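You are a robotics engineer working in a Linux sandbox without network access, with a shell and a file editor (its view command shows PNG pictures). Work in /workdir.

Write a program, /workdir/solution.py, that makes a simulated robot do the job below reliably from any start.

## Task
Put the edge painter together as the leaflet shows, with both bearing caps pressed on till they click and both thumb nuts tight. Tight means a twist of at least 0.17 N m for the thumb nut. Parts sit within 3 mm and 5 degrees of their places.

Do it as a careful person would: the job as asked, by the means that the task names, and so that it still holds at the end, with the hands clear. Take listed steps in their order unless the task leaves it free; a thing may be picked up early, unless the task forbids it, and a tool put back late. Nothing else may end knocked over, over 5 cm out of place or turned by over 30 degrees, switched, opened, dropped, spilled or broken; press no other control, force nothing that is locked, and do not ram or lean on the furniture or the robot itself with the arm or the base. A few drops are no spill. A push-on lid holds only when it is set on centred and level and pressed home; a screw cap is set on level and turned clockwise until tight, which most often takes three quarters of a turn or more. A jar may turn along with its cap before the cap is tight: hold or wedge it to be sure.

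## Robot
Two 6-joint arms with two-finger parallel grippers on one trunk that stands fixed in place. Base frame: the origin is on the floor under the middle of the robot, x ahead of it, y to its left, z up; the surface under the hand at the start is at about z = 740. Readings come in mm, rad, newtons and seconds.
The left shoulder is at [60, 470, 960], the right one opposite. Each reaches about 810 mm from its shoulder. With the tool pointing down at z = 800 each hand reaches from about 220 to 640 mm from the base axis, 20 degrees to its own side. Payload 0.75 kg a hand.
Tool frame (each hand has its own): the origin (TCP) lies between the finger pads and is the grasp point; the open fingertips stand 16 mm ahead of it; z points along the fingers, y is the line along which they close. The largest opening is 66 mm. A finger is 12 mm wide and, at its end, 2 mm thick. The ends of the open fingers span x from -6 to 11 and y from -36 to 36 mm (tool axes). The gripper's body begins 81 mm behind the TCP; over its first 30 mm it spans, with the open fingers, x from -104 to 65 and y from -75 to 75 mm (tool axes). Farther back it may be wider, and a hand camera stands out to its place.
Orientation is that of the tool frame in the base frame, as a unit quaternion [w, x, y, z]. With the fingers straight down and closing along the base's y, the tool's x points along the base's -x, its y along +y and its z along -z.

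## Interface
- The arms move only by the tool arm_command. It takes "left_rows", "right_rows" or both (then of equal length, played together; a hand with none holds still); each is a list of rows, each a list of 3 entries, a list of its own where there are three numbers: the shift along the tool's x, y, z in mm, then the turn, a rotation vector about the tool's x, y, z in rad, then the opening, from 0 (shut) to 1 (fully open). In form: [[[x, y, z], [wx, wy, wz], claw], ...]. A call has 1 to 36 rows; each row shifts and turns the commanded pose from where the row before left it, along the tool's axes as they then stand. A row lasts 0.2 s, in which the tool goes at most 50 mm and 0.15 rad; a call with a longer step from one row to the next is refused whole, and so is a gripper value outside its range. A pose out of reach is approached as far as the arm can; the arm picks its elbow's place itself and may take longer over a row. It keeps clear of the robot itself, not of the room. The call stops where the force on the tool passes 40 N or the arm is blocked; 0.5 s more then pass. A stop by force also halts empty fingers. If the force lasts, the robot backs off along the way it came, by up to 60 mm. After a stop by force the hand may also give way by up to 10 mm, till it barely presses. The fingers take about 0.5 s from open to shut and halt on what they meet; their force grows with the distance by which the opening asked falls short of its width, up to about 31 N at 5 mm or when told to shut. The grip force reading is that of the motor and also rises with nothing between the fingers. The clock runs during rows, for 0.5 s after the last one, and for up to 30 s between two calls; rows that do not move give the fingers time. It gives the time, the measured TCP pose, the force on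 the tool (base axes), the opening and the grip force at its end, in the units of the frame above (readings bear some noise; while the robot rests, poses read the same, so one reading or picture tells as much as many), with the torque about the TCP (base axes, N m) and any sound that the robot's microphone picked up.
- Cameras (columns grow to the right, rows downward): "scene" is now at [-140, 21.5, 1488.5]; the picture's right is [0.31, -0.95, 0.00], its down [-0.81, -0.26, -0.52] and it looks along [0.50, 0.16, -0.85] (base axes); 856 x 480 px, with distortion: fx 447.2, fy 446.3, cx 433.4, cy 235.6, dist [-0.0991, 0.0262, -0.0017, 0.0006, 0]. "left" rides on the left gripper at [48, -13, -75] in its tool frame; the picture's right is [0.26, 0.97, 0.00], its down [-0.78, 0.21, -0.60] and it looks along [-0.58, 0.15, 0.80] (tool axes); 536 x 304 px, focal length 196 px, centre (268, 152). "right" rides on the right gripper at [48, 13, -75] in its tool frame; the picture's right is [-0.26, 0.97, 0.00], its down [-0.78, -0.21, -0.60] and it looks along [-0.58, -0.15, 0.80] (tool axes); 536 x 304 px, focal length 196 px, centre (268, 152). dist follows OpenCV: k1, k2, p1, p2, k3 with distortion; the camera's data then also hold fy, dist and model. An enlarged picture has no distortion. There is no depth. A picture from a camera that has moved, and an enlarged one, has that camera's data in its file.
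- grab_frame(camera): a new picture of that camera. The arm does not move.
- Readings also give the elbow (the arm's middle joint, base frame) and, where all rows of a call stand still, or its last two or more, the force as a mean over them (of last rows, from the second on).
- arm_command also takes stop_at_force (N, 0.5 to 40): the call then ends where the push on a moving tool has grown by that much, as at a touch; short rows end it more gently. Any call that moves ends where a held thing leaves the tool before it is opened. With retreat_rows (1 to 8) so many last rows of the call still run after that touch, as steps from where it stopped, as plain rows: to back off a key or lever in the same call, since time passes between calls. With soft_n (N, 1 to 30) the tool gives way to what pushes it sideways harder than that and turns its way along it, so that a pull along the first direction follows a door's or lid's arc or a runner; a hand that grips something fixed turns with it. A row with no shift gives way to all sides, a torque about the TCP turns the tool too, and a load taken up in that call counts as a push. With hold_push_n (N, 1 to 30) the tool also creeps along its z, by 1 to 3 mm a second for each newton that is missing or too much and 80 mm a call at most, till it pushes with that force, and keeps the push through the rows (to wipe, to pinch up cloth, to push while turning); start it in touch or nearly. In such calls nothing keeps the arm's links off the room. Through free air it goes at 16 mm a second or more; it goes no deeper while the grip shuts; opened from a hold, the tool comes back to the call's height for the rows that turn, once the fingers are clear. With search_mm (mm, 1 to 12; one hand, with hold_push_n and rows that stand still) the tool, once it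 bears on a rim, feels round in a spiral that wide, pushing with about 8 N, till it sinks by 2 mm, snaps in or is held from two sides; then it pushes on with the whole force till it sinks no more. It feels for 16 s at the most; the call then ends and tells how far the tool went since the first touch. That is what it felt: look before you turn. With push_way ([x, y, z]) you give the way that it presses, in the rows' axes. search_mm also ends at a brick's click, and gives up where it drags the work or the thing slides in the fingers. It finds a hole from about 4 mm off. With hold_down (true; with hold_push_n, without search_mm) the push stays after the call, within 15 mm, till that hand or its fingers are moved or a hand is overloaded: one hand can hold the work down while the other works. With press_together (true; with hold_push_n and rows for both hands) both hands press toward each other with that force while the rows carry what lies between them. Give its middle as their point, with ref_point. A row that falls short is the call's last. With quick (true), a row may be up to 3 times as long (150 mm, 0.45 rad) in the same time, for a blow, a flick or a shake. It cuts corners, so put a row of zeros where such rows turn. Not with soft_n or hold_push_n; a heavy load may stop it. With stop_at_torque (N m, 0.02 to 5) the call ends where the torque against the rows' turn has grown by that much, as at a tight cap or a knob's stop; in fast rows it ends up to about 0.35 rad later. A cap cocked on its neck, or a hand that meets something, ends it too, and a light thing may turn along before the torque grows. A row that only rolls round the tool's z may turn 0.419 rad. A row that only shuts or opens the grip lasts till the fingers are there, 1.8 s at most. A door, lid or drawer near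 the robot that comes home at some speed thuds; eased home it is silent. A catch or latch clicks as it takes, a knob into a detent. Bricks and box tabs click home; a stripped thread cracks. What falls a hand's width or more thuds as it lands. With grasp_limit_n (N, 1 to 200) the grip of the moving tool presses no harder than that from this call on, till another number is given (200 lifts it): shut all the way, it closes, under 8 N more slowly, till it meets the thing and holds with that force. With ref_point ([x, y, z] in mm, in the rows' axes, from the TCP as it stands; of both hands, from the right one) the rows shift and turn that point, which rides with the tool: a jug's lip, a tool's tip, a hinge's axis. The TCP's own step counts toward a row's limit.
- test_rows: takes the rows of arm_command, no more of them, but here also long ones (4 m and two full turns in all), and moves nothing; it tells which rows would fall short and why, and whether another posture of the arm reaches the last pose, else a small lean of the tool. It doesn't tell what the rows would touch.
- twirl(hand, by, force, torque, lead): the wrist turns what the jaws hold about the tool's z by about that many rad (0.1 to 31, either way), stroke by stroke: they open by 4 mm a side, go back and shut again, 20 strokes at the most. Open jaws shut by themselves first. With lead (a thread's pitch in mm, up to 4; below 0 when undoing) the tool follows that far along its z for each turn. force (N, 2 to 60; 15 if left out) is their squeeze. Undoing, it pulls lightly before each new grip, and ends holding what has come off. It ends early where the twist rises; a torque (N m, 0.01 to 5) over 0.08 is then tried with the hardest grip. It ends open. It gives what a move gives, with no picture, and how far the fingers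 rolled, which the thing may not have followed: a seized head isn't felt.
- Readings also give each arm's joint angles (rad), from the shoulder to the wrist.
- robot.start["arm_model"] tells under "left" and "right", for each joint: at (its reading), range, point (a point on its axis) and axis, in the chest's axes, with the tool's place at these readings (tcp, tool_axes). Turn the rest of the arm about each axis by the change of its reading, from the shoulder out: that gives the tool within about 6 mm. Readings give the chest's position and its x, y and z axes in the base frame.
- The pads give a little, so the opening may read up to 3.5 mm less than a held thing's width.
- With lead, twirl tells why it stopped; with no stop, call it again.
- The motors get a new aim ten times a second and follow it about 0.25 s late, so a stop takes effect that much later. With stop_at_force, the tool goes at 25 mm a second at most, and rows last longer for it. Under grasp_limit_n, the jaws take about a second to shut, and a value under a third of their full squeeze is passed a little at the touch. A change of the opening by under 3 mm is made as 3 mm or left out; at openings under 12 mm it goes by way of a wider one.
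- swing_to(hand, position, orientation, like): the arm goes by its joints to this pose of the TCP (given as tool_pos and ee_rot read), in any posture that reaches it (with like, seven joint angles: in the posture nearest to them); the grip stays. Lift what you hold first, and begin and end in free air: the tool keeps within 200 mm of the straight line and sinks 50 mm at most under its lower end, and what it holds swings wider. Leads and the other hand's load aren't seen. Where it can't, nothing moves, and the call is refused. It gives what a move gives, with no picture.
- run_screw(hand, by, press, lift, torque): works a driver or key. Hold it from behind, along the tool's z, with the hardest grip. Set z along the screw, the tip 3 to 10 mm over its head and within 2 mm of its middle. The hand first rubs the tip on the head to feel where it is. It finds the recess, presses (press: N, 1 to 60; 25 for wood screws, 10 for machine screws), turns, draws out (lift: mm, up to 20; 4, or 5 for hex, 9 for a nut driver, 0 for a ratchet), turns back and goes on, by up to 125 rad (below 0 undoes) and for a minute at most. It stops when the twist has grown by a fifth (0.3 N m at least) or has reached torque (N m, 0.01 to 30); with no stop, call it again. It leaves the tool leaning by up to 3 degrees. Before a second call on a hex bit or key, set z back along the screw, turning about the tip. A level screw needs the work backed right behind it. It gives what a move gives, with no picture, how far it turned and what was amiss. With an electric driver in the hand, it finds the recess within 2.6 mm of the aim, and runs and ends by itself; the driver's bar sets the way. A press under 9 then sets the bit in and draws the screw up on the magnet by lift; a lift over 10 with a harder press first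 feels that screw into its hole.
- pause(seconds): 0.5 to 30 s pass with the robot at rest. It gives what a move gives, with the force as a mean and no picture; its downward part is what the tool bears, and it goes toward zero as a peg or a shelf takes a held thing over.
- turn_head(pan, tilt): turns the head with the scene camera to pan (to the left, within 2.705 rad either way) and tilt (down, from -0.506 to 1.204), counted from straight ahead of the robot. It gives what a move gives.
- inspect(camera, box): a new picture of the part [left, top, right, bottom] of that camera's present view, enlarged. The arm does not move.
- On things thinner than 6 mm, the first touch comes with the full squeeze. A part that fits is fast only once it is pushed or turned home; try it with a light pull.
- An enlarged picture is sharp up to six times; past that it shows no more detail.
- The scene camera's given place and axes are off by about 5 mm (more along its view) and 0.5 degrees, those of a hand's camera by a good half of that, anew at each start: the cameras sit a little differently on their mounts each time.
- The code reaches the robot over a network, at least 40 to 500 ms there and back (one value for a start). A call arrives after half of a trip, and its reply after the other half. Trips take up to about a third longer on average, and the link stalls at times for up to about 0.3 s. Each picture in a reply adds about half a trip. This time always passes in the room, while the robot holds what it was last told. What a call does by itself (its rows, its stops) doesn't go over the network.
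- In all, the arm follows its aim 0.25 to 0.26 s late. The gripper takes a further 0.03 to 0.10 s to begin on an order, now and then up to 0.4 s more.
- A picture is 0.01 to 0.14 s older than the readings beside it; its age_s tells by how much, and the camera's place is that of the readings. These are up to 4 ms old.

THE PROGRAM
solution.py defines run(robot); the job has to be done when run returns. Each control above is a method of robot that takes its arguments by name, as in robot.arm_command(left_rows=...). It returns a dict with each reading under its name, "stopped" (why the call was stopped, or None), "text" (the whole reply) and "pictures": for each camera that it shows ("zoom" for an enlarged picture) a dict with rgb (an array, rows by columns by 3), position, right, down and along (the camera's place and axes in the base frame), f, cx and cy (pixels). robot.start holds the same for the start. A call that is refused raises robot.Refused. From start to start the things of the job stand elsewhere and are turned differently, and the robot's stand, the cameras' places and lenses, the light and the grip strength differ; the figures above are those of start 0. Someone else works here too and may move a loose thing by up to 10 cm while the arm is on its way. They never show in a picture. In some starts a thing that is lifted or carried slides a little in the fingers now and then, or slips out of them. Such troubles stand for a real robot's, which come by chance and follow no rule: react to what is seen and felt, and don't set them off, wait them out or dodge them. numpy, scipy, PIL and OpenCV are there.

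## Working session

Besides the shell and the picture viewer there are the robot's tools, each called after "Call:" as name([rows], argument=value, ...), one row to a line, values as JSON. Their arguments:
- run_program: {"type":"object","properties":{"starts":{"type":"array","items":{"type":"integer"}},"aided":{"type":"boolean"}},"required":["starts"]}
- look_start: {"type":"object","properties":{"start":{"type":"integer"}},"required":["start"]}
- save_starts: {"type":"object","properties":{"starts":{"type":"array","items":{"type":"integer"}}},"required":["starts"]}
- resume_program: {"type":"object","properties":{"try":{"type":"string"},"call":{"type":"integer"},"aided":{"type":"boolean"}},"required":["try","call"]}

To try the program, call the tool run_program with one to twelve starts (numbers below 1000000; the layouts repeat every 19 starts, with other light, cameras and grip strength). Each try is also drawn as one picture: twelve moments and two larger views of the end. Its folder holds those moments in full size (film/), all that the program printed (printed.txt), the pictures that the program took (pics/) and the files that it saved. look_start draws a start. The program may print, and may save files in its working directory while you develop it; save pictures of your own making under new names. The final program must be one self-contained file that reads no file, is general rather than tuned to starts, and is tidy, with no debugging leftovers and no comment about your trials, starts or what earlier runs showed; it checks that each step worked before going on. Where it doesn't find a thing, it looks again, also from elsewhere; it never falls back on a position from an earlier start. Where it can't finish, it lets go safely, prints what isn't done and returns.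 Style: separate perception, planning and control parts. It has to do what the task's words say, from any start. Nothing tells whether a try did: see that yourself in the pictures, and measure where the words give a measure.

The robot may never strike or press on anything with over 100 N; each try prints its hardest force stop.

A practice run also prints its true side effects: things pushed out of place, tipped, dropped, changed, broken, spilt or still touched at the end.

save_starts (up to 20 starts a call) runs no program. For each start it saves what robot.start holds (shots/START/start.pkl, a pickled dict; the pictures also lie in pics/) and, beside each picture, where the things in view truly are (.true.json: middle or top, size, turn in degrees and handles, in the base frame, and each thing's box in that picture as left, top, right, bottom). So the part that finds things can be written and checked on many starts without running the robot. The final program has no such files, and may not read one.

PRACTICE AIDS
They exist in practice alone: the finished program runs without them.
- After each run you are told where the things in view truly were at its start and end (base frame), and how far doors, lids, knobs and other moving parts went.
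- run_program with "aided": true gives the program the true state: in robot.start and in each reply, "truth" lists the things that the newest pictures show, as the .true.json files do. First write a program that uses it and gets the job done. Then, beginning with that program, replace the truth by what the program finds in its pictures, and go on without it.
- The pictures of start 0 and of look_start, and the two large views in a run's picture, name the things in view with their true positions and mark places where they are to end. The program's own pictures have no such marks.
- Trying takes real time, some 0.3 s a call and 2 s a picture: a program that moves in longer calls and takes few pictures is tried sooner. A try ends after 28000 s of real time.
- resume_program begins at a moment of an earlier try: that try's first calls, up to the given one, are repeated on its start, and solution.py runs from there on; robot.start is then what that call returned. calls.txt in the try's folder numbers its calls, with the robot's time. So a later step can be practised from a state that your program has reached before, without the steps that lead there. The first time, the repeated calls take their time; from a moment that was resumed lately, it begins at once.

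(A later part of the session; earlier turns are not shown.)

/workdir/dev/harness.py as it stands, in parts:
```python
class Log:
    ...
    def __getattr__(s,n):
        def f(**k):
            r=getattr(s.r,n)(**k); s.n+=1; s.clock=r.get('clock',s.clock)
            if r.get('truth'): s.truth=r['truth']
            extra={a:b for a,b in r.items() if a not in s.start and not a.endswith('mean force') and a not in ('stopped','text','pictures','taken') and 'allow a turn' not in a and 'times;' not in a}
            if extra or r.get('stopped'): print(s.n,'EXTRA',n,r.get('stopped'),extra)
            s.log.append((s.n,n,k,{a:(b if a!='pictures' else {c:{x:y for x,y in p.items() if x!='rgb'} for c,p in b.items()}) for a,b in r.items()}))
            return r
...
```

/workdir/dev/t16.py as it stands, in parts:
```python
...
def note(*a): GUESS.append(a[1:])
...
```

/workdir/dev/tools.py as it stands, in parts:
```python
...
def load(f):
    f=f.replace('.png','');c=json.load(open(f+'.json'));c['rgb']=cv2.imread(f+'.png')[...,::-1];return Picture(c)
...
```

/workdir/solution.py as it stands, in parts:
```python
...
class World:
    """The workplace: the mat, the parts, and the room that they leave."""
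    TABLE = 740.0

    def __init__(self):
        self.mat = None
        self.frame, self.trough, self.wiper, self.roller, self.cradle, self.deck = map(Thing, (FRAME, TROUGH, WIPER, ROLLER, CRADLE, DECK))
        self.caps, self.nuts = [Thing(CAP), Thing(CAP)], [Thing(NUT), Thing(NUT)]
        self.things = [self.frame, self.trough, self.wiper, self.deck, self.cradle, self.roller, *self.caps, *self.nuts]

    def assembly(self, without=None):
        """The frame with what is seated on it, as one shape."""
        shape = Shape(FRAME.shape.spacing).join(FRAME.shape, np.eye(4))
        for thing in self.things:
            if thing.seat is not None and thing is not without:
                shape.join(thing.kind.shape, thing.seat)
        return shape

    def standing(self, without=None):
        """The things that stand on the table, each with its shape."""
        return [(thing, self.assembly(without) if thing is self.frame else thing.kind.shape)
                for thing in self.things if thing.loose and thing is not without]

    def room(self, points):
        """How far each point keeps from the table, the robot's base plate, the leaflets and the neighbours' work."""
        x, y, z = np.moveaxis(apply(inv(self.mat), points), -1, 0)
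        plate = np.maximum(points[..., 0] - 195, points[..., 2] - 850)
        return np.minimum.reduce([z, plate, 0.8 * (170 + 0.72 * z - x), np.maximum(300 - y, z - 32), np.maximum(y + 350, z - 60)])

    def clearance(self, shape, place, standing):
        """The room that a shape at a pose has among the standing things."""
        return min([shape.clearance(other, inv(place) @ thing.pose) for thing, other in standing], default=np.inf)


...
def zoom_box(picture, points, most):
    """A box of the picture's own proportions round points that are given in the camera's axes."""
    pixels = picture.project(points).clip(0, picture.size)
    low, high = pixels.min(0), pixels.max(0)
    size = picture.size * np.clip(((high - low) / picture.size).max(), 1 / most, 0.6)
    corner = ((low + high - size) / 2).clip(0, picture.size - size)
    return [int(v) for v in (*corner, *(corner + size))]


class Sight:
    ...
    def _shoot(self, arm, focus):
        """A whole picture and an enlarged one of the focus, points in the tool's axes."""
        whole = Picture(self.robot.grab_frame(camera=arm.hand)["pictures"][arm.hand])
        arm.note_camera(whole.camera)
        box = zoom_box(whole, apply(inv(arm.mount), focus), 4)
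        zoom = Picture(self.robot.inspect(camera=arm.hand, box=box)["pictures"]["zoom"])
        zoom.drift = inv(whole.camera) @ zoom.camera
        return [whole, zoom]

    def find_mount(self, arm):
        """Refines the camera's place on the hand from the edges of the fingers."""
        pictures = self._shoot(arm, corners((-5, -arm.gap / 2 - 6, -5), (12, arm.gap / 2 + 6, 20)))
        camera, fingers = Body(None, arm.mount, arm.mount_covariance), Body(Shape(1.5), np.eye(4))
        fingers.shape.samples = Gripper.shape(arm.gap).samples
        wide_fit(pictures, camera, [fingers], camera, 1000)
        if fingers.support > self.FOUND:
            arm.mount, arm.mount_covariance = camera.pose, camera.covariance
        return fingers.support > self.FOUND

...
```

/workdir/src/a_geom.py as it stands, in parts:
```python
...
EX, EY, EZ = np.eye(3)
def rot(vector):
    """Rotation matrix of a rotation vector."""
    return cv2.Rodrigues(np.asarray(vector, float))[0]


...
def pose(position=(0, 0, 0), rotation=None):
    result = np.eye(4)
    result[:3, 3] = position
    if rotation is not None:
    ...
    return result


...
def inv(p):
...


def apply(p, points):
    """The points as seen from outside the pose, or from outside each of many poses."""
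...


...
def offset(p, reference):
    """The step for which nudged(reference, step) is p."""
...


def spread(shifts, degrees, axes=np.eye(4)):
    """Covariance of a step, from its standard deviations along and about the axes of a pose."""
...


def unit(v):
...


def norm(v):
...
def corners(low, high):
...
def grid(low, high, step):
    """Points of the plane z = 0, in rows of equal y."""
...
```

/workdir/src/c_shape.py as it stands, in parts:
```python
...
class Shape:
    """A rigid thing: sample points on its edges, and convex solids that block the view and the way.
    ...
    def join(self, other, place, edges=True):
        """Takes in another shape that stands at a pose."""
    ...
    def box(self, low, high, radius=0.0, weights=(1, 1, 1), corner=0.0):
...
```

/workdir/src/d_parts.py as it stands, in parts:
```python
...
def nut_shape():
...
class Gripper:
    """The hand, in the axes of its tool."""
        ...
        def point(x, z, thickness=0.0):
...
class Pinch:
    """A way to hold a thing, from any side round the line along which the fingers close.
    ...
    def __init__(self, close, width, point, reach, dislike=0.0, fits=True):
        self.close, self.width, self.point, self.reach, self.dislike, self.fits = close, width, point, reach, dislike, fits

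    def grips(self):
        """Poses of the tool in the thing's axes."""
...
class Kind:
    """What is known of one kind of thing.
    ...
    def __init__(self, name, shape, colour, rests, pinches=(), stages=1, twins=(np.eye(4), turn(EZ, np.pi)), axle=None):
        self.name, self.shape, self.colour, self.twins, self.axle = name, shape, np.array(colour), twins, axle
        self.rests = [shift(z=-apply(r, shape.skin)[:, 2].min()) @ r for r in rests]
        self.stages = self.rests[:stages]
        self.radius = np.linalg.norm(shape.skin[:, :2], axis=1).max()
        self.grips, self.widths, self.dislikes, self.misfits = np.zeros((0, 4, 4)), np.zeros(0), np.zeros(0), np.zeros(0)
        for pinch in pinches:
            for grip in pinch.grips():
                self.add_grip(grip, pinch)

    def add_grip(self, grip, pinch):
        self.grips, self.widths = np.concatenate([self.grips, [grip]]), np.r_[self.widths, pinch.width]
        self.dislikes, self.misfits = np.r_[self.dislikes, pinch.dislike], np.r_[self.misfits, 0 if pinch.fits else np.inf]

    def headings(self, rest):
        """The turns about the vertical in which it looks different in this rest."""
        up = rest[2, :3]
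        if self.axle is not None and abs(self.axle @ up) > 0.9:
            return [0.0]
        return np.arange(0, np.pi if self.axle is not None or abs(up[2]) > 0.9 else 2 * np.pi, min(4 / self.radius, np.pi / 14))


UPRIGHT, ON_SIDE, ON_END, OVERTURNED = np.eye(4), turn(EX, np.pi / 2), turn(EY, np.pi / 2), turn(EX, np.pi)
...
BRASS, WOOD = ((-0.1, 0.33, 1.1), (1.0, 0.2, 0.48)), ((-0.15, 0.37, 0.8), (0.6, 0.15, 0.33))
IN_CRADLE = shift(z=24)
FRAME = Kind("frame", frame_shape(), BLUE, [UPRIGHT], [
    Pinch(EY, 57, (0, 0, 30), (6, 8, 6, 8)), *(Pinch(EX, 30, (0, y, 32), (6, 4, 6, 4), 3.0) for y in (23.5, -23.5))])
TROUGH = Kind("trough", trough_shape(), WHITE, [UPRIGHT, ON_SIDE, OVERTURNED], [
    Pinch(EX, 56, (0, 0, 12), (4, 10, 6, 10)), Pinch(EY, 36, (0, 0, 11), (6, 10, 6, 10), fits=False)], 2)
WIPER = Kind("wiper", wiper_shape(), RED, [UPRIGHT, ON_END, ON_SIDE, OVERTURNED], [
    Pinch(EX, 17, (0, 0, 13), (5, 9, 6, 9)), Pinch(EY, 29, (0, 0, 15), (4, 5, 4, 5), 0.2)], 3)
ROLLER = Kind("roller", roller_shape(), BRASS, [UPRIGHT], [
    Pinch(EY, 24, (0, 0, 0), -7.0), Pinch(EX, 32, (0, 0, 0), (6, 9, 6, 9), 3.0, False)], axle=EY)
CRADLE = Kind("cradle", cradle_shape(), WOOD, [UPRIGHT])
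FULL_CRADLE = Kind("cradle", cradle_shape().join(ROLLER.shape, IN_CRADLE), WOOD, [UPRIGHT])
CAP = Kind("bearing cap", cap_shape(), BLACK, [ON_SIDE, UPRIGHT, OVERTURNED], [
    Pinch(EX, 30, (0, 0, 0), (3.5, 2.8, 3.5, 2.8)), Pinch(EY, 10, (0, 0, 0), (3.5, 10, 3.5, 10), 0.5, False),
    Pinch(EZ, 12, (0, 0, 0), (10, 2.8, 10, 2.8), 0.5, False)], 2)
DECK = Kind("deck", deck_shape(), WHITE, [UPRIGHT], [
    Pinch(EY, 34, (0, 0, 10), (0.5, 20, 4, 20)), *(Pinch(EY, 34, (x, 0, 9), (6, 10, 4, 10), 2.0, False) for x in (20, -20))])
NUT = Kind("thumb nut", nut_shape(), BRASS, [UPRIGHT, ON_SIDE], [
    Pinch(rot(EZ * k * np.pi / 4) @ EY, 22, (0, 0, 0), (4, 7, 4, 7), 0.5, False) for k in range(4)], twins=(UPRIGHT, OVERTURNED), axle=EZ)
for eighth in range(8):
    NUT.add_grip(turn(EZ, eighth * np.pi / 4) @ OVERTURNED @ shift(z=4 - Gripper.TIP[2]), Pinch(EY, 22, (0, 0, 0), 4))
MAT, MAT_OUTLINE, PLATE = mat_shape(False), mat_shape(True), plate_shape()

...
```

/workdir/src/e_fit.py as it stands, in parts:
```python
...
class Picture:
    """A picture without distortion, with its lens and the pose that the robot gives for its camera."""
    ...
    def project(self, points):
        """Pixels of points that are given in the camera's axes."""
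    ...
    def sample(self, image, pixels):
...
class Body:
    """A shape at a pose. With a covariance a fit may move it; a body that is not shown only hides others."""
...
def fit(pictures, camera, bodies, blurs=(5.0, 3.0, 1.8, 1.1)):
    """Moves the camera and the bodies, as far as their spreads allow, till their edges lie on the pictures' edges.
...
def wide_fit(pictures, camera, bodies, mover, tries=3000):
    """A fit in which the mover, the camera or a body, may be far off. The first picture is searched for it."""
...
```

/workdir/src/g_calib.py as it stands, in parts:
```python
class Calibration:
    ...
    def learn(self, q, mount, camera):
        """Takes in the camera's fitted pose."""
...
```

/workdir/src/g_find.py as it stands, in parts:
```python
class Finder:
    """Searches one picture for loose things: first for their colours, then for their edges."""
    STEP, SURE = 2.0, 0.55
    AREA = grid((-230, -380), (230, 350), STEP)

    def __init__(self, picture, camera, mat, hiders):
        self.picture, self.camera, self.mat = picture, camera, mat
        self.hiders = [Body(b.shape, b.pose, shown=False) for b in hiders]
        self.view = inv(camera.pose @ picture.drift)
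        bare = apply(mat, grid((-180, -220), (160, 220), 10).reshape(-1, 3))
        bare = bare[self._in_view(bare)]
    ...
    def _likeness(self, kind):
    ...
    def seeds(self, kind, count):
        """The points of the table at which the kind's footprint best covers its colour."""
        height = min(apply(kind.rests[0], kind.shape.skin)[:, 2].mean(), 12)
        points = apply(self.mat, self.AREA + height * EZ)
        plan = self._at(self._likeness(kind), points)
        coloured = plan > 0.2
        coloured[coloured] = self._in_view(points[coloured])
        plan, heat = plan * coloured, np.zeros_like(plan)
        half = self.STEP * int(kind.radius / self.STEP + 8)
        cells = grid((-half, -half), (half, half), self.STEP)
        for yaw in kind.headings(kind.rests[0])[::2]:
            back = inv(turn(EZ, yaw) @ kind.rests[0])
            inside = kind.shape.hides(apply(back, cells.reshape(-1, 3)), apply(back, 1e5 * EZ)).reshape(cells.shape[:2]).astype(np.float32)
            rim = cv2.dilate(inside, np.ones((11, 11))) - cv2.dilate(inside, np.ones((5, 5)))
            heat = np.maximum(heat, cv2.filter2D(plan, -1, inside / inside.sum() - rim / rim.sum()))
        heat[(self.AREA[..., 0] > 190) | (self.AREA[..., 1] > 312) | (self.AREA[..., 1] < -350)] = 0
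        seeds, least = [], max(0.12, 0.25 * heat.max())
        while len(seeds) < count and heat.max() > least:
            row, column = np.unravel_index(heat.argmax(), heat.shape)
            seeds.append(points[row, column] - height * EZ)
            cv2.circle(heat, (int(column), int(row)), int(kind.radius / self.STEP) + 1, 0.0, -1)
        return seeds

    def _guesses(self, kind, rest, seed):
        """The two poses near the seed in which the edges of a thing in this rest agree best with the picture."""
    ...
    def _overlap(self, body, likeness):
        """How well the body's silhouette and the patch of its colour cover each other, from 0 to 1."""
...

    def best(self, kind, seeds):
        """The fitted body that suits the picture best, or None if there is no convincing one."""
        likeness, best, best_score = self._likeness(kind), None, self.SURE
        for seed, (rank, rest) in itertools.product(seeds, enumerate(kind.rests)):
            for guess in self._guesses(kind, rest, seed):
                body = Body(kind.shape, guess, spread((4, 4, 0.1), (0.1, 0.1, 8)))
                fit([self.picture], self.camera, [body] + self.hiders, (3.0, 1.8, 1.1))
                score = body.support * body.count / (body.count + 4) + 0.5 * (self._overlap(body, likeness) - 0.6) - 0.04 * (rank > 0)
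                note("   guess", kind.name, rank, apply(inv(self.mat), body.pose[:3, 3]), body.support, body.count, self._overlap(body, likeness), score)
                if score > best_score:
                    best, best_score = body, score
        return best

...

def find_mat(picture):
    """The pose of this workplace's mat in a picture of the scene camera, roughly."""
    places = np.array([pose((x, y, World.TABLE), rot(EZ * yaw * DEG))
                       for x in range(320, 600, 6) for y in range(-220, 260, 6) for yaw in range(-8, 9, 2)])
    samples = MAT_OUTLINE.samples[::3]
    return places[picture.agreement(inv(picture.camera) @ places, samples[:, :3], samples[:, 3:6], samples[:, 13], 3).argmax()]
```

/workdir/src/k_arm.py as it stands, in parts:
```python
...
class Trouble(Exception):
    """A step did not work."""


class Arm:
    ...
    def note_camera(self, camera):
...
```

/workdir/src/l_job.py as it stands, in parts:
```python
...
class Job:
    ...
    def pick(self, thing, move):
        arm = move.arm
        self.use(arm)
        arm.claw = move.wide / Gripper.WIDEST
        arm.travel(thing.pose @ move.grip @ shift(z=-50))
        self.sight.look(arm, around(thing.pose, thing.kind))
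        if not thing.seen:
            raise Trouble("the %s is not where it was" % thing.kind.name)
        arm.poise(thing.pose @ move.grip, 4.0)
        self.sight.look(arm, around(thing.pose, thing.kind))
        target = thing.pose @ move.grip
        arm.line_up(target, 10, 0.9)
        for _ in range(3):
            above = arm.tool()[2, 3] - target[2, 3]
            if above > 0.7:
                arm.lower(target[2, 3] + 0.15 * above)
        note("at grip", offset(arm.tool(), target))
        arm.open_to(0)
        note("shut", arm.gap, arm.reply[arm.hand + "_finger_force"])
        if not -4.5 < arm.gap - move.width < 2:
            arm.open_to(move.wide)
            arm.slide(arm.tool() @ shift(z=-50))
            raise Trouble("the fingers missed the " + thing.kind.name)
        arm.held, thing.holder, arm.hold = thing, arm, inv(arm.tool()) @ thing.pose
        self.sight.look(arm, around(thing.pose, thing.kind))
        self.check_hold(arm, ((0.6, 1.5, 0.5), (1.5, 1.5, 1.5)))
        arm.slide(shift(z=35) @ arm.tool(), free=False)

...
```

```bash
cd /workdir && python3 - <<'E'
p='src/g_find.py';s=open(p).read()
a=s.index("    def best(");b=s.index("def find_mat")
s=s[:a]+'''    def fits(self, kind, seed):
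        """Bodies fitted near the seed in each of the kind's rests, with scores for their edges."""
        for rank, rest in enumerate(kind.rests):
            for guess in self._guesses(kind, rest, seed):
                body = Body(kind.shape, guess, spread((4, 4, 0.1), (0.1, 0.1, 8)))
                fit([self.picture], self.camera, [body] + self.hiders, (3.0, 1.8, 1.1))
                if all(body.shape.clearance(other.shape, inv(body.pose) @ other.pose) > -2 for other in self.hiders):
                    yield body, body.support * body.count / (body.count + 4) - 0.04 * (rank > 0)

    def take(self, kind, shunned=()):
        """Finds one thing of the kind, away from the shunned points, and gives its pose. From then on it hides others."""
        likeness, best, best_score = self._likeness(kind), None, self.SURE
        for seed in self.seeds(kind, 5):
            if all(norm(seed[:2] - point[:2]) > 15 for point in shunned):
                for body, score in self.fits(kind, seed):
                    score += 0.5 * (self._overlap(body, likeness) - 0.6)
                    note("   guess", kind.name, 0, apply(inv(self.mat), body.pose[:3, 3]), body.support, body.count, score)
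                    if score > best_score:
                        best, best_score = body, score
            if best_score > 0.8:
                break
        if best:
            self.hiders.append(Body(best.shape, best.pose, shown=False))
            return best.pose


'''+s[b:]
s=s.replace("STEP, SURE = 2.0, 0.55","STEP, SURE = 2.0, 0.6").replace("self.AREA[..., 1] > 312","self.AREA[..., 1] > 304")
open(p,'w').write(s)

p='src/d_parts.py';s=open(p).read()
a=s.index("NUT = Kind(");b=s.index("MAT, MAT_OUTLINE")
s=s[:a]+'''NUT = Kind("thumb nut", nut_shape(), BRASS, [UPRIGHT, ON_SIDE], [
    Pinch(rot(EZ * k * np.pi / 4) @ EY, 22, (0, 0, 0), (4, 7, 4, 7)) for k in range(4)], twins=(UPRIGHT, OVERTURNED), axle=EZ)
'''+s[b:]
s+='''ENTRY = {TROUGH: 33.5, WIPER: 10.0, ROLLER: 10.0, CAP: 6.5, DECK: 15.0, NUT: 12.0}  # height over the seat at which it meets the frame
THREAD_LENGTH, THREAD_PITCH = 6.3, 1.0
'''
s=s.replace('''        self.grips, self.widths, self.dislikes, self.misfits = np.zeros((0, 4, 4)), np.zeros(0), np.zeros(0), np.zeros(0)
        for pinch in pinches:
            for grip in pinch.grips():
                self.add_grip(grip, pinch)

    def add_grip(self, grip, pinch):
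        self.grips, self.widths = np.concatenate([self.grips, [grip]]), np.r_[self.widths, pinch.width]
        self.dislikes, self.misfits = np.r_[self.dislikes, pinch.dislike], np.r_[self.misfits, 0 if pinch.fits else np.inf]
''','''        pairs = [(grip, pinch) for pinch in pinches for grip in pinch.grips()]
        self.grips = np.array([grip for grip, _ in pairs])
        self.widths, self.dislikes, self.misfits = (np.array([getattr(pinch, name) for _, pinch in pairs]) for name in ("width", "dislike", "misfit"))
''')
s=s.replace("self.close, self.width, self.point, self.reach, self.dislike, self.fits = close, width, point, reach, dislike, fits","self.close, self.width, self.point, self.reach, self.dislike = close, width, point, reach, dislike\n        self.misfit = 0.0 if fits else np.inf")
s=s.replace("*(Pinch(EX, 30, (0, y, 32), (6, 4, 6, 4), 3.0) for y in (23.5, -23.5))])","*(Pinch(EX, 30, (0, y, 32), (6, 4, 6, 4), 3.0, False) for y in (23.5, -23.5))])")
s=s.replace('''    def headings(self, rest):''','''    def box(self, place, margin):
        """The corners of a box round it at a pose."""
        return apply(place, corners(self.shape.skin.min(0) - margin, self.shape.skin.max(0) + margin))

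    def headings(self, rest):''')
open(p,'w').write(s)
E
cat > src/f_world.py <<'E'


# ======================================================================== perception: what is where

class Trouble(Exception):
    """A step did not work."""


class Thing:
    """One part. It is loose on the table, in a hand, seated on the frame at the pose seat, or lost and without a pose."""

    def __init__(self, kind):
        self.kind, self.pose, self.covariance = kind, None, None
        self.seat, self.held = None, False
        self.seen, self.examined = False, False
        self.empty_places = []

    def put(self, place, millimetres, degrees):
        """Notes that it stands at a pose, as surely as the figures say."""
        self.pose, self.covariance = place, spread((millimetres, millimetres, 0.1), (0.1, 0.1, degrees))

    @property
    def loose(self):
        return self.pose is not None and self.seat is None and not self.held


class World:
    """The workplace: the mat, the parts, and the room that they leave."""
    TABLE = 740.0

    def __init__(self):
        self.mat = None
        self.frame, self.cradle, self.roller, self.deck, self.trough, self.wiper = map(Thing, (FRAME, CRADLE, ROLLER, DECK, TROUGH, WIPER))
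        self.caps, self.nuts = [Thing(CAP), Thing(CAP)], [Thing(NUT), Thing(NUT)]
        self.things = [self.frame, self.cradle, self.roller, self.deck, self.trough, self.wiper, *self.nuts, *self.caps]

    def assembly(self, without=None):
        """The frame with what is seated on it, as one shape."""
        shape = Shape(FRAME.shape.spacing).join(FRAME.shape, np.eye(4))
        for thing in self.things:
            if thing.seat is not None and thing is not without:
                shape.join(thing.kind.shape, thing.seat)
        return shape

    def standing(self, without=None):
        """The things that stand on the table, each with its shape."""
        return [(thing, self.assembly(without) if thing is self.frame else thing.kind.shape)
                for thing in self.things if thing.loose and thing is not without]

    def room(self, points):
        """How far each point keeps from the table, the robot's base plate, the leaflets and the neighbours' work."""
        x, y, z = np.moveaxis(apply(inv(self.mat), points), -1, 0)
        plate = np.maximum(points[..., 0] - 195, points[..., 2] - 850)
        return np.minimum.reduce([z, plate, 0.8 * (170 + 0.72 * z - x), np.maximum(302 - y, z - 32),
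                                  np.maximum(y + 351, z - 35), np.maximum(y + 395, z - 62)])

    def clearance(self, shape, place, standing):
        """The room that a shape at a pose has among the standing things."""
        return min([shape.clearance(other, inv(place) @ thing.pose) for thing, other in standing], default=np.inf)
E
cat > src/h_sight.py <<'E'


def zoom_box(picture, points, most):
    """A box of the picture's own proportions round points that are given in the camera's axes."""
    pixels = picture.project(points).clip(0, picture.size)
    low, high = pixels.min(0), pixels.max(0)
    size = picture.size * np.clip(((high - low) / picture.size).max(), 1 / most, 0.6)
    corner = ((low + high - size) / 2).clip(0, picture.size - size)
    return [int(v) for v in (*corner, *(corner + size))]


class Sight:
    """Takes pictures and keeps the world up to date. Each look through a hand's camera also corrects that arm's calibration."""
    FOUND, GOOD = 0.45, 0.6

    def __init__(self, robot, world):
        self.robot, self.world = robot, world
        self.scene_camera = None
        self.pictures, self.camera, self.bodies = None, None, None

    def _whole(self, camera):
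        return Picture(self.robot.grab_frame(camera=camera)["pictures"][camera])

    def _enlarged(self, camera, whole, points):
        zoom = Picture(self.robot.inspect(camera=camera, box=zoom_box(whole, points, 4))["pictures"]["zoom"])
        zoom.drift = inv(whole.camera) @ zoom.camera
        return zoom

    def _find_mat(self, whole, plate):
        """Finds the mat, and with it the scene camera's true pose."""
        camera = Body(None, whole.camera, spread((5, 5, 7), 0.5, whole.camera))
        loose = spread((12, 12, 0.1), (0.05, 0.05, 1.5))
        outline = Body(MAT_OUTLINE, find_mat(whole), loose)
        fit([whole], camera, [outline, plate], (4.0, 2.5, 1.5))
        zoom = self._enlarged("scene", whole, apply(inv(camera.pose) @ outline.pose, corners((-200, -370, 0), (200, 330, 30))))
        mat = Body(MAT, outline.pose, loose)
        fit([whole, zoom], camera, [mat, plate], (3.0, 1.8, 1.1))
        note("mat", mat.pose[:2, 3], mat.support)
        if mat.support < self.FOUND:
            raise Trouble("the mat is not to be seen")
        self.world.mat, self.scene_camera = mat.pose, camera.pose
        return zoom

    def survey(self):
        """Looks over the workplace with the scene camera: checks the things that are known, and seeks the lost ones."""
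        world, whole, plate = self.world, self._whole("scene"), Body(PLATE, np.eye(4), shown=False)
        if world.mat is None:
            zoom = self._find_mat(whole, plate)
        else:
            zoom = self._enlarged("scene", whole, apply(inv(self.scene_camera) @ world.mat, corners((-200, -370, 0), (200, 330, 30))))
        standing = world.standing()
        camera = Body(None, self.scene_camera, spread(1, 0.1))
        bodies = [Body(shape, thing.pose, thing.covariance + spread((1, 1, 0), (0, 0, 1))) for thing, shape in standing]
        fit([zoom], camera, [Body(MAT, world.mat), plate] + bodies, (3.0, 1.8, 1.1))
        for (thing, _), body in zip(standing, bodies):
            if body.count >= 25 and body.support < 0.5:
                note("survey misses", thing.kind.name, body.support, body.count)
                thing.pose = None
        self._seek(zoom, Body(None, camera.pose), [plate], True)

    def _seek(self, picture, camera, hiders, wary):
        """Seeks the lost things in a picture; if wary, not where a closer look has found nothing."""
        world = self.world
        lost = [thing for thing in world.things if thing.pose is None and thing.seat is None]
        if not lost:
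            return
        finder = Finder(picture, camera, world.mat, hiders + [Body(shape, thing.pose) for thing, shape in world.standing()])
        for thing in lost:
            kind = thing.kind
            if thing is world.frame:
                kind = Kind(kind.name, world.assembly(), kind.colour, kind.rests, twins=kind.twins[:1 + (world.wiper.seat is None)])
            if thing is world.cradle and world.roller in lost:
                place = finder.take(FULL_CRADLE)
                if place is not None:
                    thing.put(place, 2, 3)
                    world.roller.put(place @ IN_CRADLE, 2, 3)
            if thing.pose is None:
                place = finder.take(kind, thing.empty_places if wary else ())
                if place is not None:
                    thing.put(place, 2, 4)
            if thing.pose is not None:
                thing.examined = kind is not CAP and thing.pose[2, 2] > 0.9
            note("found", kind.name, thing.pose is not None and thing.pose[:3, 3], thing.pose is not None and thing.pose[2, :3])

    def seek_nearby(self):
        """Seeks the lost things in the last look."""
        self._seek(self.pictures[0], Body(self.camera.shape, self.camera.pose), [], False)

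    def _shoot(self, arm, focus):
        """A whole picture and an enlarged one of the focus, points in the tool's axes."""
        whole = self._whole(arm.hand)
        arm.note_camera(whole.camera)
        return [whole, self._enlarged(arm.hand, whole, apply(inv(arm.mount), focus))]

    def find_mount(self, arm):
        """Refines the camera's place on the hand from the edges of the fingers."""
        pictures = self._shoot(arm, corners((-5, -arm.gap / 2 - 6, -5), (12, arm.gap / 2 + 6, 20)))
        camera, fingers = Body(None, arm.mount, arm.mount_covariance), Body(Shape(1.5), np.eye(4))
        fingers.shape.samples = Gripper.shape(arm.gap).samples
        wide_fit(pictures, camera, [fingers], camera, 1000)
        note("mount", arm.hand, fingers.support, offset(camera.pose, arm.given_mount))
        if fingers.support > self.FOUND:
            arm.mount, arm.mount_covariance = camera.pose, camera.covariance

    @staticmethod
    def _hand(arm, loaded):
        hand = Shape(1).join(Gripper.shape(arm.gap), inv(arm.mount), False)
        return hand.join(arm.load.kind.shape, inv(arm.mount) @ arm.hold, False) if loaded else hand

    def look(self, arm, focus):
        """Looks at the focus, points in the room, and tells each standing thing whether it was seen."""
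        pictures = self._shoot(arm, apply(inv(arm.tool()), focus))
        standing, hand = self.world.standing(), self._hand(arm, arm.load is not None)
        for doubt in (0, 1, 4):
            arm.calibration.doubt(doubt)
            camera = Body(hand, *arm.calibration.camera(arm.q, arm.mount))
            bodies = [Body(MAT, self.world.mat)] + [Body(shape, thing.pose, thing.covariance) for thing, shape in standing]
            if doubt or np.trace(camera.covariance[:3, :3]) > 3.0 ** 2:
                wide_fit(pictures, camera, bodies, camera)
            else:
                fit(pictures[:1], camera, bodies, (4.0, 2.5, 1.6))
                fit(pictures, camera, bodies, (3.0, 1.8, 1.1))
            quality = max(camera.support, bodies[0].support * (bodies[0].count > 120))
            if quality > self.GOOD:
                break
        self.pictures, self.camera, self.bodies = pictures, camera, {thing: body for (thing, _), body in zip(standing, bodies[1:])}
        if quality < self.FOUND or camera.count < 60:
            raise Trouble("the %s camera's view makes no sense" % arm.hand)
        arm.calibration.learn(arm.q, arm.mount, camera)
        for thing, body in self.bodies.items():
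            self._adopt(thing, body)

    def _adopt(self, thing, body):
        thing.seen = body.count >= 20 and body.support > self.FOUND
        if thing.seen:
            thing.pose, thing.covariance = body.pose, body.covariance + spread((0.2, 0.2, 0.03), (0.03, 0.03, 0.15))

    def _others(self, thing):
        return [Body(body.shape, body.pose, shown=False) for other, body in self.bodies.items() if other is not thing]

    def _measure(self, thing, body, camera, wide):
        bodies, place = [body] + self._others(thing), body.pose
        fit(self.pictures[::-1], camera, bodies, (3.0, 1.8, 1.1))
        if body.support < 0.7:
            second = Body(body.shape, place, wide)
            wide_fit(self.pictures[::-1], camera, [second] + bodies[1:], second, 4000)
            return second if second.support > body.support + 0.04 else body
        return body

    def look_at(self, arm, thing):
        """Looks at a standing thing, also if it has shifted a little. If it is not there, it is lost."""
        self.look(arm, thing.kind.box(thing.pose, 8))
        self.confirm(thing)

    def confirm(self, thing):
        """Makes sure that the last look showed a standing thing."""
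        body = self.bodies[thing]
        if body.support < self.GOOD:
            body = Body(body.shape, body.prior, np.linalg.inv(body.information))
            body = self._measure(thing, body, Body(self.camera.shape, self.camera.pose), spread((7, 7, 0.1), (0.1, 0.1, 10)))
            self.bodies[thing] = body
            self._adopt(thing, body)
            note("sought", thing.kind.name, offset(body.pose, body.prior), body.support, body.count)
        if body.support < 0.5 or not thing.seen:
            thing.empty_places.append(thing.pose[:3, 3])
            thing.pose = None
            raise Trouble("the %s is not where it was" % thing.kind.name)

    def watch_load(self, arm):
        """Looks at the thing in the hand and at what is round it, and measures how it is held."""
        thing = arm.load
        self.look(arm, thing.kind.box(arm.tool() @ arm.hold, 12))
        tool = self.camera.pose @ inv(arm.mount)
        body = Body(thing.kind.shape, tool @ arm.hold, spread((1.0, 0.5, 1.0), (1.2, 2.5, 1.2), tool))
        body = self._measure(thing, body, Body(self._hand(arm, False), self.camera.pose), spread((4, 1, 4), (4, 12, 4), tool))
        note("hold", thing.kind.name, offset(inv(tool) @ body.pose, arm.hold), body.support, body.count)
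        if body.support < self.FOUND:
            raise Trouble("it is not to be seen how the %s is held" % thing.kind.name)
        arm.hold = inv(tool) @ body.pose

    def seat_error(self, arm, thing):
        """Looks at a thing that should be on its seat. Gives its measured pose on the frame, or None if it isn't seen."""
        frame = self.world.frame
        self.look(arm, thing.kind.box(frame.pose @ thing.seat, 10))
        self.confirm(frame)
        self.bodies[frame].shape = self.world.assembly(thing)
        body = Body(thing.kind.shape, frame.pose @ thing.seat, spread(1.5, 2.5))
        body = self._measure(thing, body, Body(self.camera.shape, self.camera.pose), spread(5, 10))
        note("seated", thing.kind.name, offset(inv(frame.pose) @ body.pose, thing.seat), body.support, body.count)
        return inv(frame.pose) @ body.pose if body.support > 0.55 and body.count >= 20 else None

    def rest_of(self, arm, thing):
        """Looks closely at a thing to tell on which side it lies."""
        self.look(arm, thing.kind.box(thing.pose, 14))
        finder = Finder(self.pictures[1], Body(self.camera.shape, self.camera.pose), self.world.mat, self._others(thing))
        body, score = max(finder.fits(thing.kind, np.r_[thing.pose[:2, 3], World.TABLE]), key=lambda pair: pair[1], default=(None, 0))
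        note("rest", thing.kind.name, score, body and body.pose[2, :3])
        if score > 0.55:
            self._adopt(thing, body)
            self.bodies[thing] = body
        self.confirm(thing)

    def shows_holes(self, place):
        """Whether the last look shows the holes of a cap at this pose; None if that face is not well in view."""
        zoom = self.pictures[1]
        view = inv(self.camera.pose @ zoom.drift) @ place
        if -unit(inv(view)[:3, 3])[2] < 0.35:
            return None
        patch = grid((-1.2, -1.2), (1.2, 1.2), 0.4).reshape(-1, 3)
        light = [zoom.sample(zoom.rgb, zoom.project(apply(view, patch + (x, 0, -6)))[None]).mean() + 3 for x in (-9, 9, -3, 3)]
        note("holes", np.array(light), -unit(inv(view)[:3, 3])[2])
        return max(light[:2]) < 0.85 * min(light[2:])
E
python3 - <<'E'
p='/workdir/src/d_parts.py';s=open(p).read()
s=s.replace("        return np.arange(0, np.pi if self.axle is not None or abs(up[2]) > 0.9 else 2 * np.pi, min(4 / self.radius, np.pi / 14))",
"        halved = self.axle is not None or (abs(up[2]) > 0.9 and len(self.twins) > 1)\n        return np.arange(0, np.pi if halved else 2 * np.pi, min(4 / self.radius, np.pi / 14))")
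open(p,'w').write(s)
E
```

```text
(no output)
```

```bash
cd /workdir && ls -la . src dev old/src_c && wc -l src/* dev/* && cat mk.sh t.sh
```

```text
.:
total 152
drwxr-xr-x 12 agent agent  4096 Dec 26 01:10 .
drwxr-xr-x 22 root  root   4096 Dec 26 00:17 ..
drwxr-xr-x  2 agent agent  4096 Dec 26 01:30 __pycache__
drwxr-xr-x  2 agent agent  4096 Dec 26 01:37 data
drwxr-xr-x  2 agent agent  4096 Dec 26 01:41 dev
-rw-r--r--  1 agent agent   846 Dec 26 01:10 mj.py
-rwxr-xr-x  1 agent agent   113 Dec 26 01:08 mk.sh
-rw-r--r--  1 agent agent   703 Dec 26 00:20 mont.py
drwxr-xr-x  3 agent agent  4096 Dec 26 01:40 old
drwxr-xr-x  2 agent agent  4096 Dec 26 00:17 pics
-rwxr-xr-x  1 agent agent    62 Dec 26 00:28 r.sh
drwxr-xr-x 37 agent agent  4096 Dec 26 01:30 runs
drwxr-xr-x 21 agent agent  4096 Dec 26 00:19 shots
-rw-r--r--  1 agent agent 84356 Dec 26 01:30 solution.py
drwxr-xr-x  2 agent agent  4096 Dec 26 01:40 src
drwxr-xr-x  3 agent agent  4096 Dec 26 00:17 start0
-rwxr-xr-x  1 agent agent    96 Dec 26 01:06 t.sh
drwxr-xr-x  2 agent agent  4096 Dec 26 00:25 v

dev:
total 232
drwxr-xr-x  2 agent agent  4096 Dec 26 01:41 .
drwxr-xr-x 12 agent agent  4096 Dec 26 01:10 ..
-rw-r--r--  1 agent agent  2364 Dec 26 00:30 base0.py
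-rw-r--r--  1 agent agent  3213 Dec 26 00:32 bundle.py
-rw-r--r--  1 agent agent 16034 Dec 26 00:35 cams5.pkl
-rw-r--r--  1 agent agent 16034 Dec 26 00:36 cams6.pkl
-rw-r--r--  1 agent agent 17934 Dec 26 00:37 cams7.pkl
-rw-r--r--  1 agent agent  8908 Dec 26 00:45 cams8.pkl
-rw-r--r--  1 agent agent  1382 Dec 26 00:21 e1.py
-rw-r--r--  1 agent agent  1868 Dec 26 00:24 e2.py
-rw-r--r--  1 agent agent  2130 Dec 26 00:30 e3.py
-rw-r--r--  1 agent agent  2730 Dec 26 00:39 e4.py
-rw-r--r--  1 agent agent  1141 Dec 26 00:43 e5.py
-rw-r--r--  1 agent agent   615 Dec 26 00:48 e6.py
-rw-r--r--  1 agent agent   641 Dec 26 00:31 grid.py
-rw-r--r--  1 agent agent  3225 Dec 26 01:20 harness.py
-rw-r--r--  1 agent agent  1315 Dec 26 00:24 kin0.py
-rw-r--r--  1 agent agent  1094 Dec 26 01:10 lg.py
-rw-r--r--  1 agent agent   871 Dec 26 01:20 m1.py
-rw-r--r--  1 agent agent  2303 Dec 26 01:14 m2.py
-rw-r--r--  1 agent agent  2614 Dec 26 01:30 m3.py
-rw-r--r--  1 agent agent  2136 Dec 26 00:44 par.pkl
-rw-r--r--  1 agent agent  6847 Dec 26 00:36 parts0.py
-rw-r--r--  1 agent agent  1365 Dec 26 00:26 rect.py
-rw-r--r--  1 agent agent  1364 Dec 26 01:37 stitch.py
-rw-r--r--  1 agent agent   599 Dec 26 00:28 t1.py
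-rw-r--r--  1 agent agent  1078 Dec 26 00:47 t10.py
-rw-r--r--  1 agent agent  1694 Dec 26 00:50 t11.py
-rw-r--r--  1 agent agent  1411 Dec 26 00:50 t12.py
-rw-r--r--  1 agent agent  1364 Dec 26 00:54 t13.py
-rw-r--r--  1 agent agent  1831 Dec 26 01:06 t14.py
-rw-r--r--  1 agent agent  3195 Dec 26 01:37 t15.py
-rw-r--r--  1 agent agent  1663 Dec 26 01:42 t16.py
-rw-r--r--  1 agent agent  1044 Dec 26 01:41 t17.py
-rw-r--r--  1 agent agent  1597 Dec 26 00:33 t2.py
-rw-r--r--  1 agent agent  1344 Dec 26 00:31 t3.py
-rw-r--r--  1 agent agent  1485 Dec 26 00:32 t4.py
-rw-r--r--  1 agent agent   349 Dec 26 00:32 t5.py
-rw-r--r--  1 agent agent  1969 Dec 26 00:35 t6.py
-rw-r--r--  1 agent agent  1240 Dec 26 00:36 t7.py
-rw-r--r--  1 agent agent  1444 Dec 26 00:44 t8.py
-rw-r--r--  1 agent agent  2461 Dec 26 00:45 t9.py
-rw-r--r--  1 agent agent  1028 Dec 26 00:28 tools.py
-rw-r--r--  1 agent agent  7749 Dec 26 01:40 truth.py

old/src_c:
total 100
drwxr-xr-x 2 agent agent  4096 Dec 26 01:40 .
drwxr-xr-x 3 agent agent  4096 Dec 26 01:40 ..
-rw-r--r-- 1 agent agent  2380 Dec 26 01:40 a_geom.py
-rw-r--r-- 1 agent agent  3191 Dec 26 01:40 b_kin.py
-rw-r--r-- 1 agent agent  8257 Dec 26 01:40 c_shape.py
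-rw-r--r-- 1 agent agent 10419 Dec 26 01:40 d_parts.py
-rw-r--r-- 1 agent agent 13425 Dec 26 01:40 e_fit.py
-rw-r--r-- 1 agent agent  2433 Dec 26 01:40 f_world.py
-rw-r--r-- 1 agent agent  3270 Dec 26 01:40 g_calib.py
-rw-r--r-- 1 agent agent  3880 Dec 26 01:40 h_sight.py
-rw-r--r-- 1 agent agent  8907 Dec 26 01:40 j_plan.py
-rw-r--r-- 1 agent agent  8858 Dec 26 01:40 k_arm.py
-rw-r--r-- 1 agent agent  6105 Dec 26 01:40 l_job.py

src:
total 116
drwxr-xr-x  2 agent agent  4096 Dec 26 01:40 .
drwxr-xr-x 12 agent agent  4096 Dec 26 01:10 ..
-rw-r--r--  1 agent agent  2577 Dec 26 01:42 a_geom.py
-rw-r--r--  1 agent agent  3191 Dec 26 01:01 b_kin.py
-rw-r--r--  1 agent agent  8257 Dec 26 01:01 c_shape.py
-rw-r--r--  1 agent agent 11490 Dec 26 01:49 d_parts.py
-rw-r--r--  1 agent agent 13425 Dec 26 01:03 e_fit.py
-rw-r--r--  1 agent agent  2718 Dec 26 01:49 f_world.py
-rw-r--r--  1 agent agent  3270 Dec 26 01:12 g_calib.py
-rw-r--r--  1 agent agent  7074 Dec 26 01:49 g_find.py
-rw-r--r--  1 agent agent 11728 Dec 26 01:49 h_sight.py
-rw-r--r--  1 agent agent  8907 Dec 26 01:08 j_plan.py
-rw-r--r--  1 agent agent  8858 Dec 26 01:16 k_arm.py
-rw-r--r--  1 agent agent  6105 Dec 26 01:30 l_job.py
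    91 src/a_geom.py
    57 src/b_kin.py
   148 src/c_shape.py
   232 src/d_parts.py
   233 src/e_fit.py
    59 src/f_world.py
    67 src/g_calib.py
   116 src/g_find.py
   212 src/h_sight.py
   152 src/j_plan.py
   184 src/k_arm.py
   146 src/l_job.py
    42 dev/base0.py
    60 dev/bundle.py
    25 dev/cams5.pkl
    34 dev/cams6.pkl
    34 dev/cams7.pkl
    57 dev/cams8.pkl
    29 dev/e1.py
    36 dev/e2.py
    40 dev/e3.py
    45 dev/e4.py
    30 dev/e5.py
    14 dev/e6.py
    10 dev/grid.py
    54 dev/harness.py
    20 dev/kin0.py
    16 dev/lg.py
    19 dev/m1.py
    33 dev/m2.py
    51 dev/m3.py
     2 dev/par.pkl
   117 dev/parts0.py
    22 dev/rect.py
    16 dev/stitch.py
    10 dev/t1.py
    15 dev/t10.py
    34 dev/t11.py
    16 dev/t12.py
    26 dev/t13.py
    27 dev/t14.py
    43 dev/t15.py
    20 dev/t16.py
    16 dev/t17.py
    28 dev/t2.py
    20 dev/t3.py
    25 dev/t4.py
     6 dev/t5.py
    29 dev/t6.py
    21 dev/t7.py
    21 dev/t8.py
    43 dev/t9.py
    18 dev/tools.py
    15 dev/truth.py
  2936 total
#!/bin/bash
cat src/[a-z]_*.py dev/truth.py dev/harness.py "$@" > solution.py; python3 -m py_compile solution.py
#!/bin/bash
cat src/[a-k]_*.py dev/truth.py "$@" > /tmp/run_$$.py; python3 /tmp/run_$$.py $ARGS
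```

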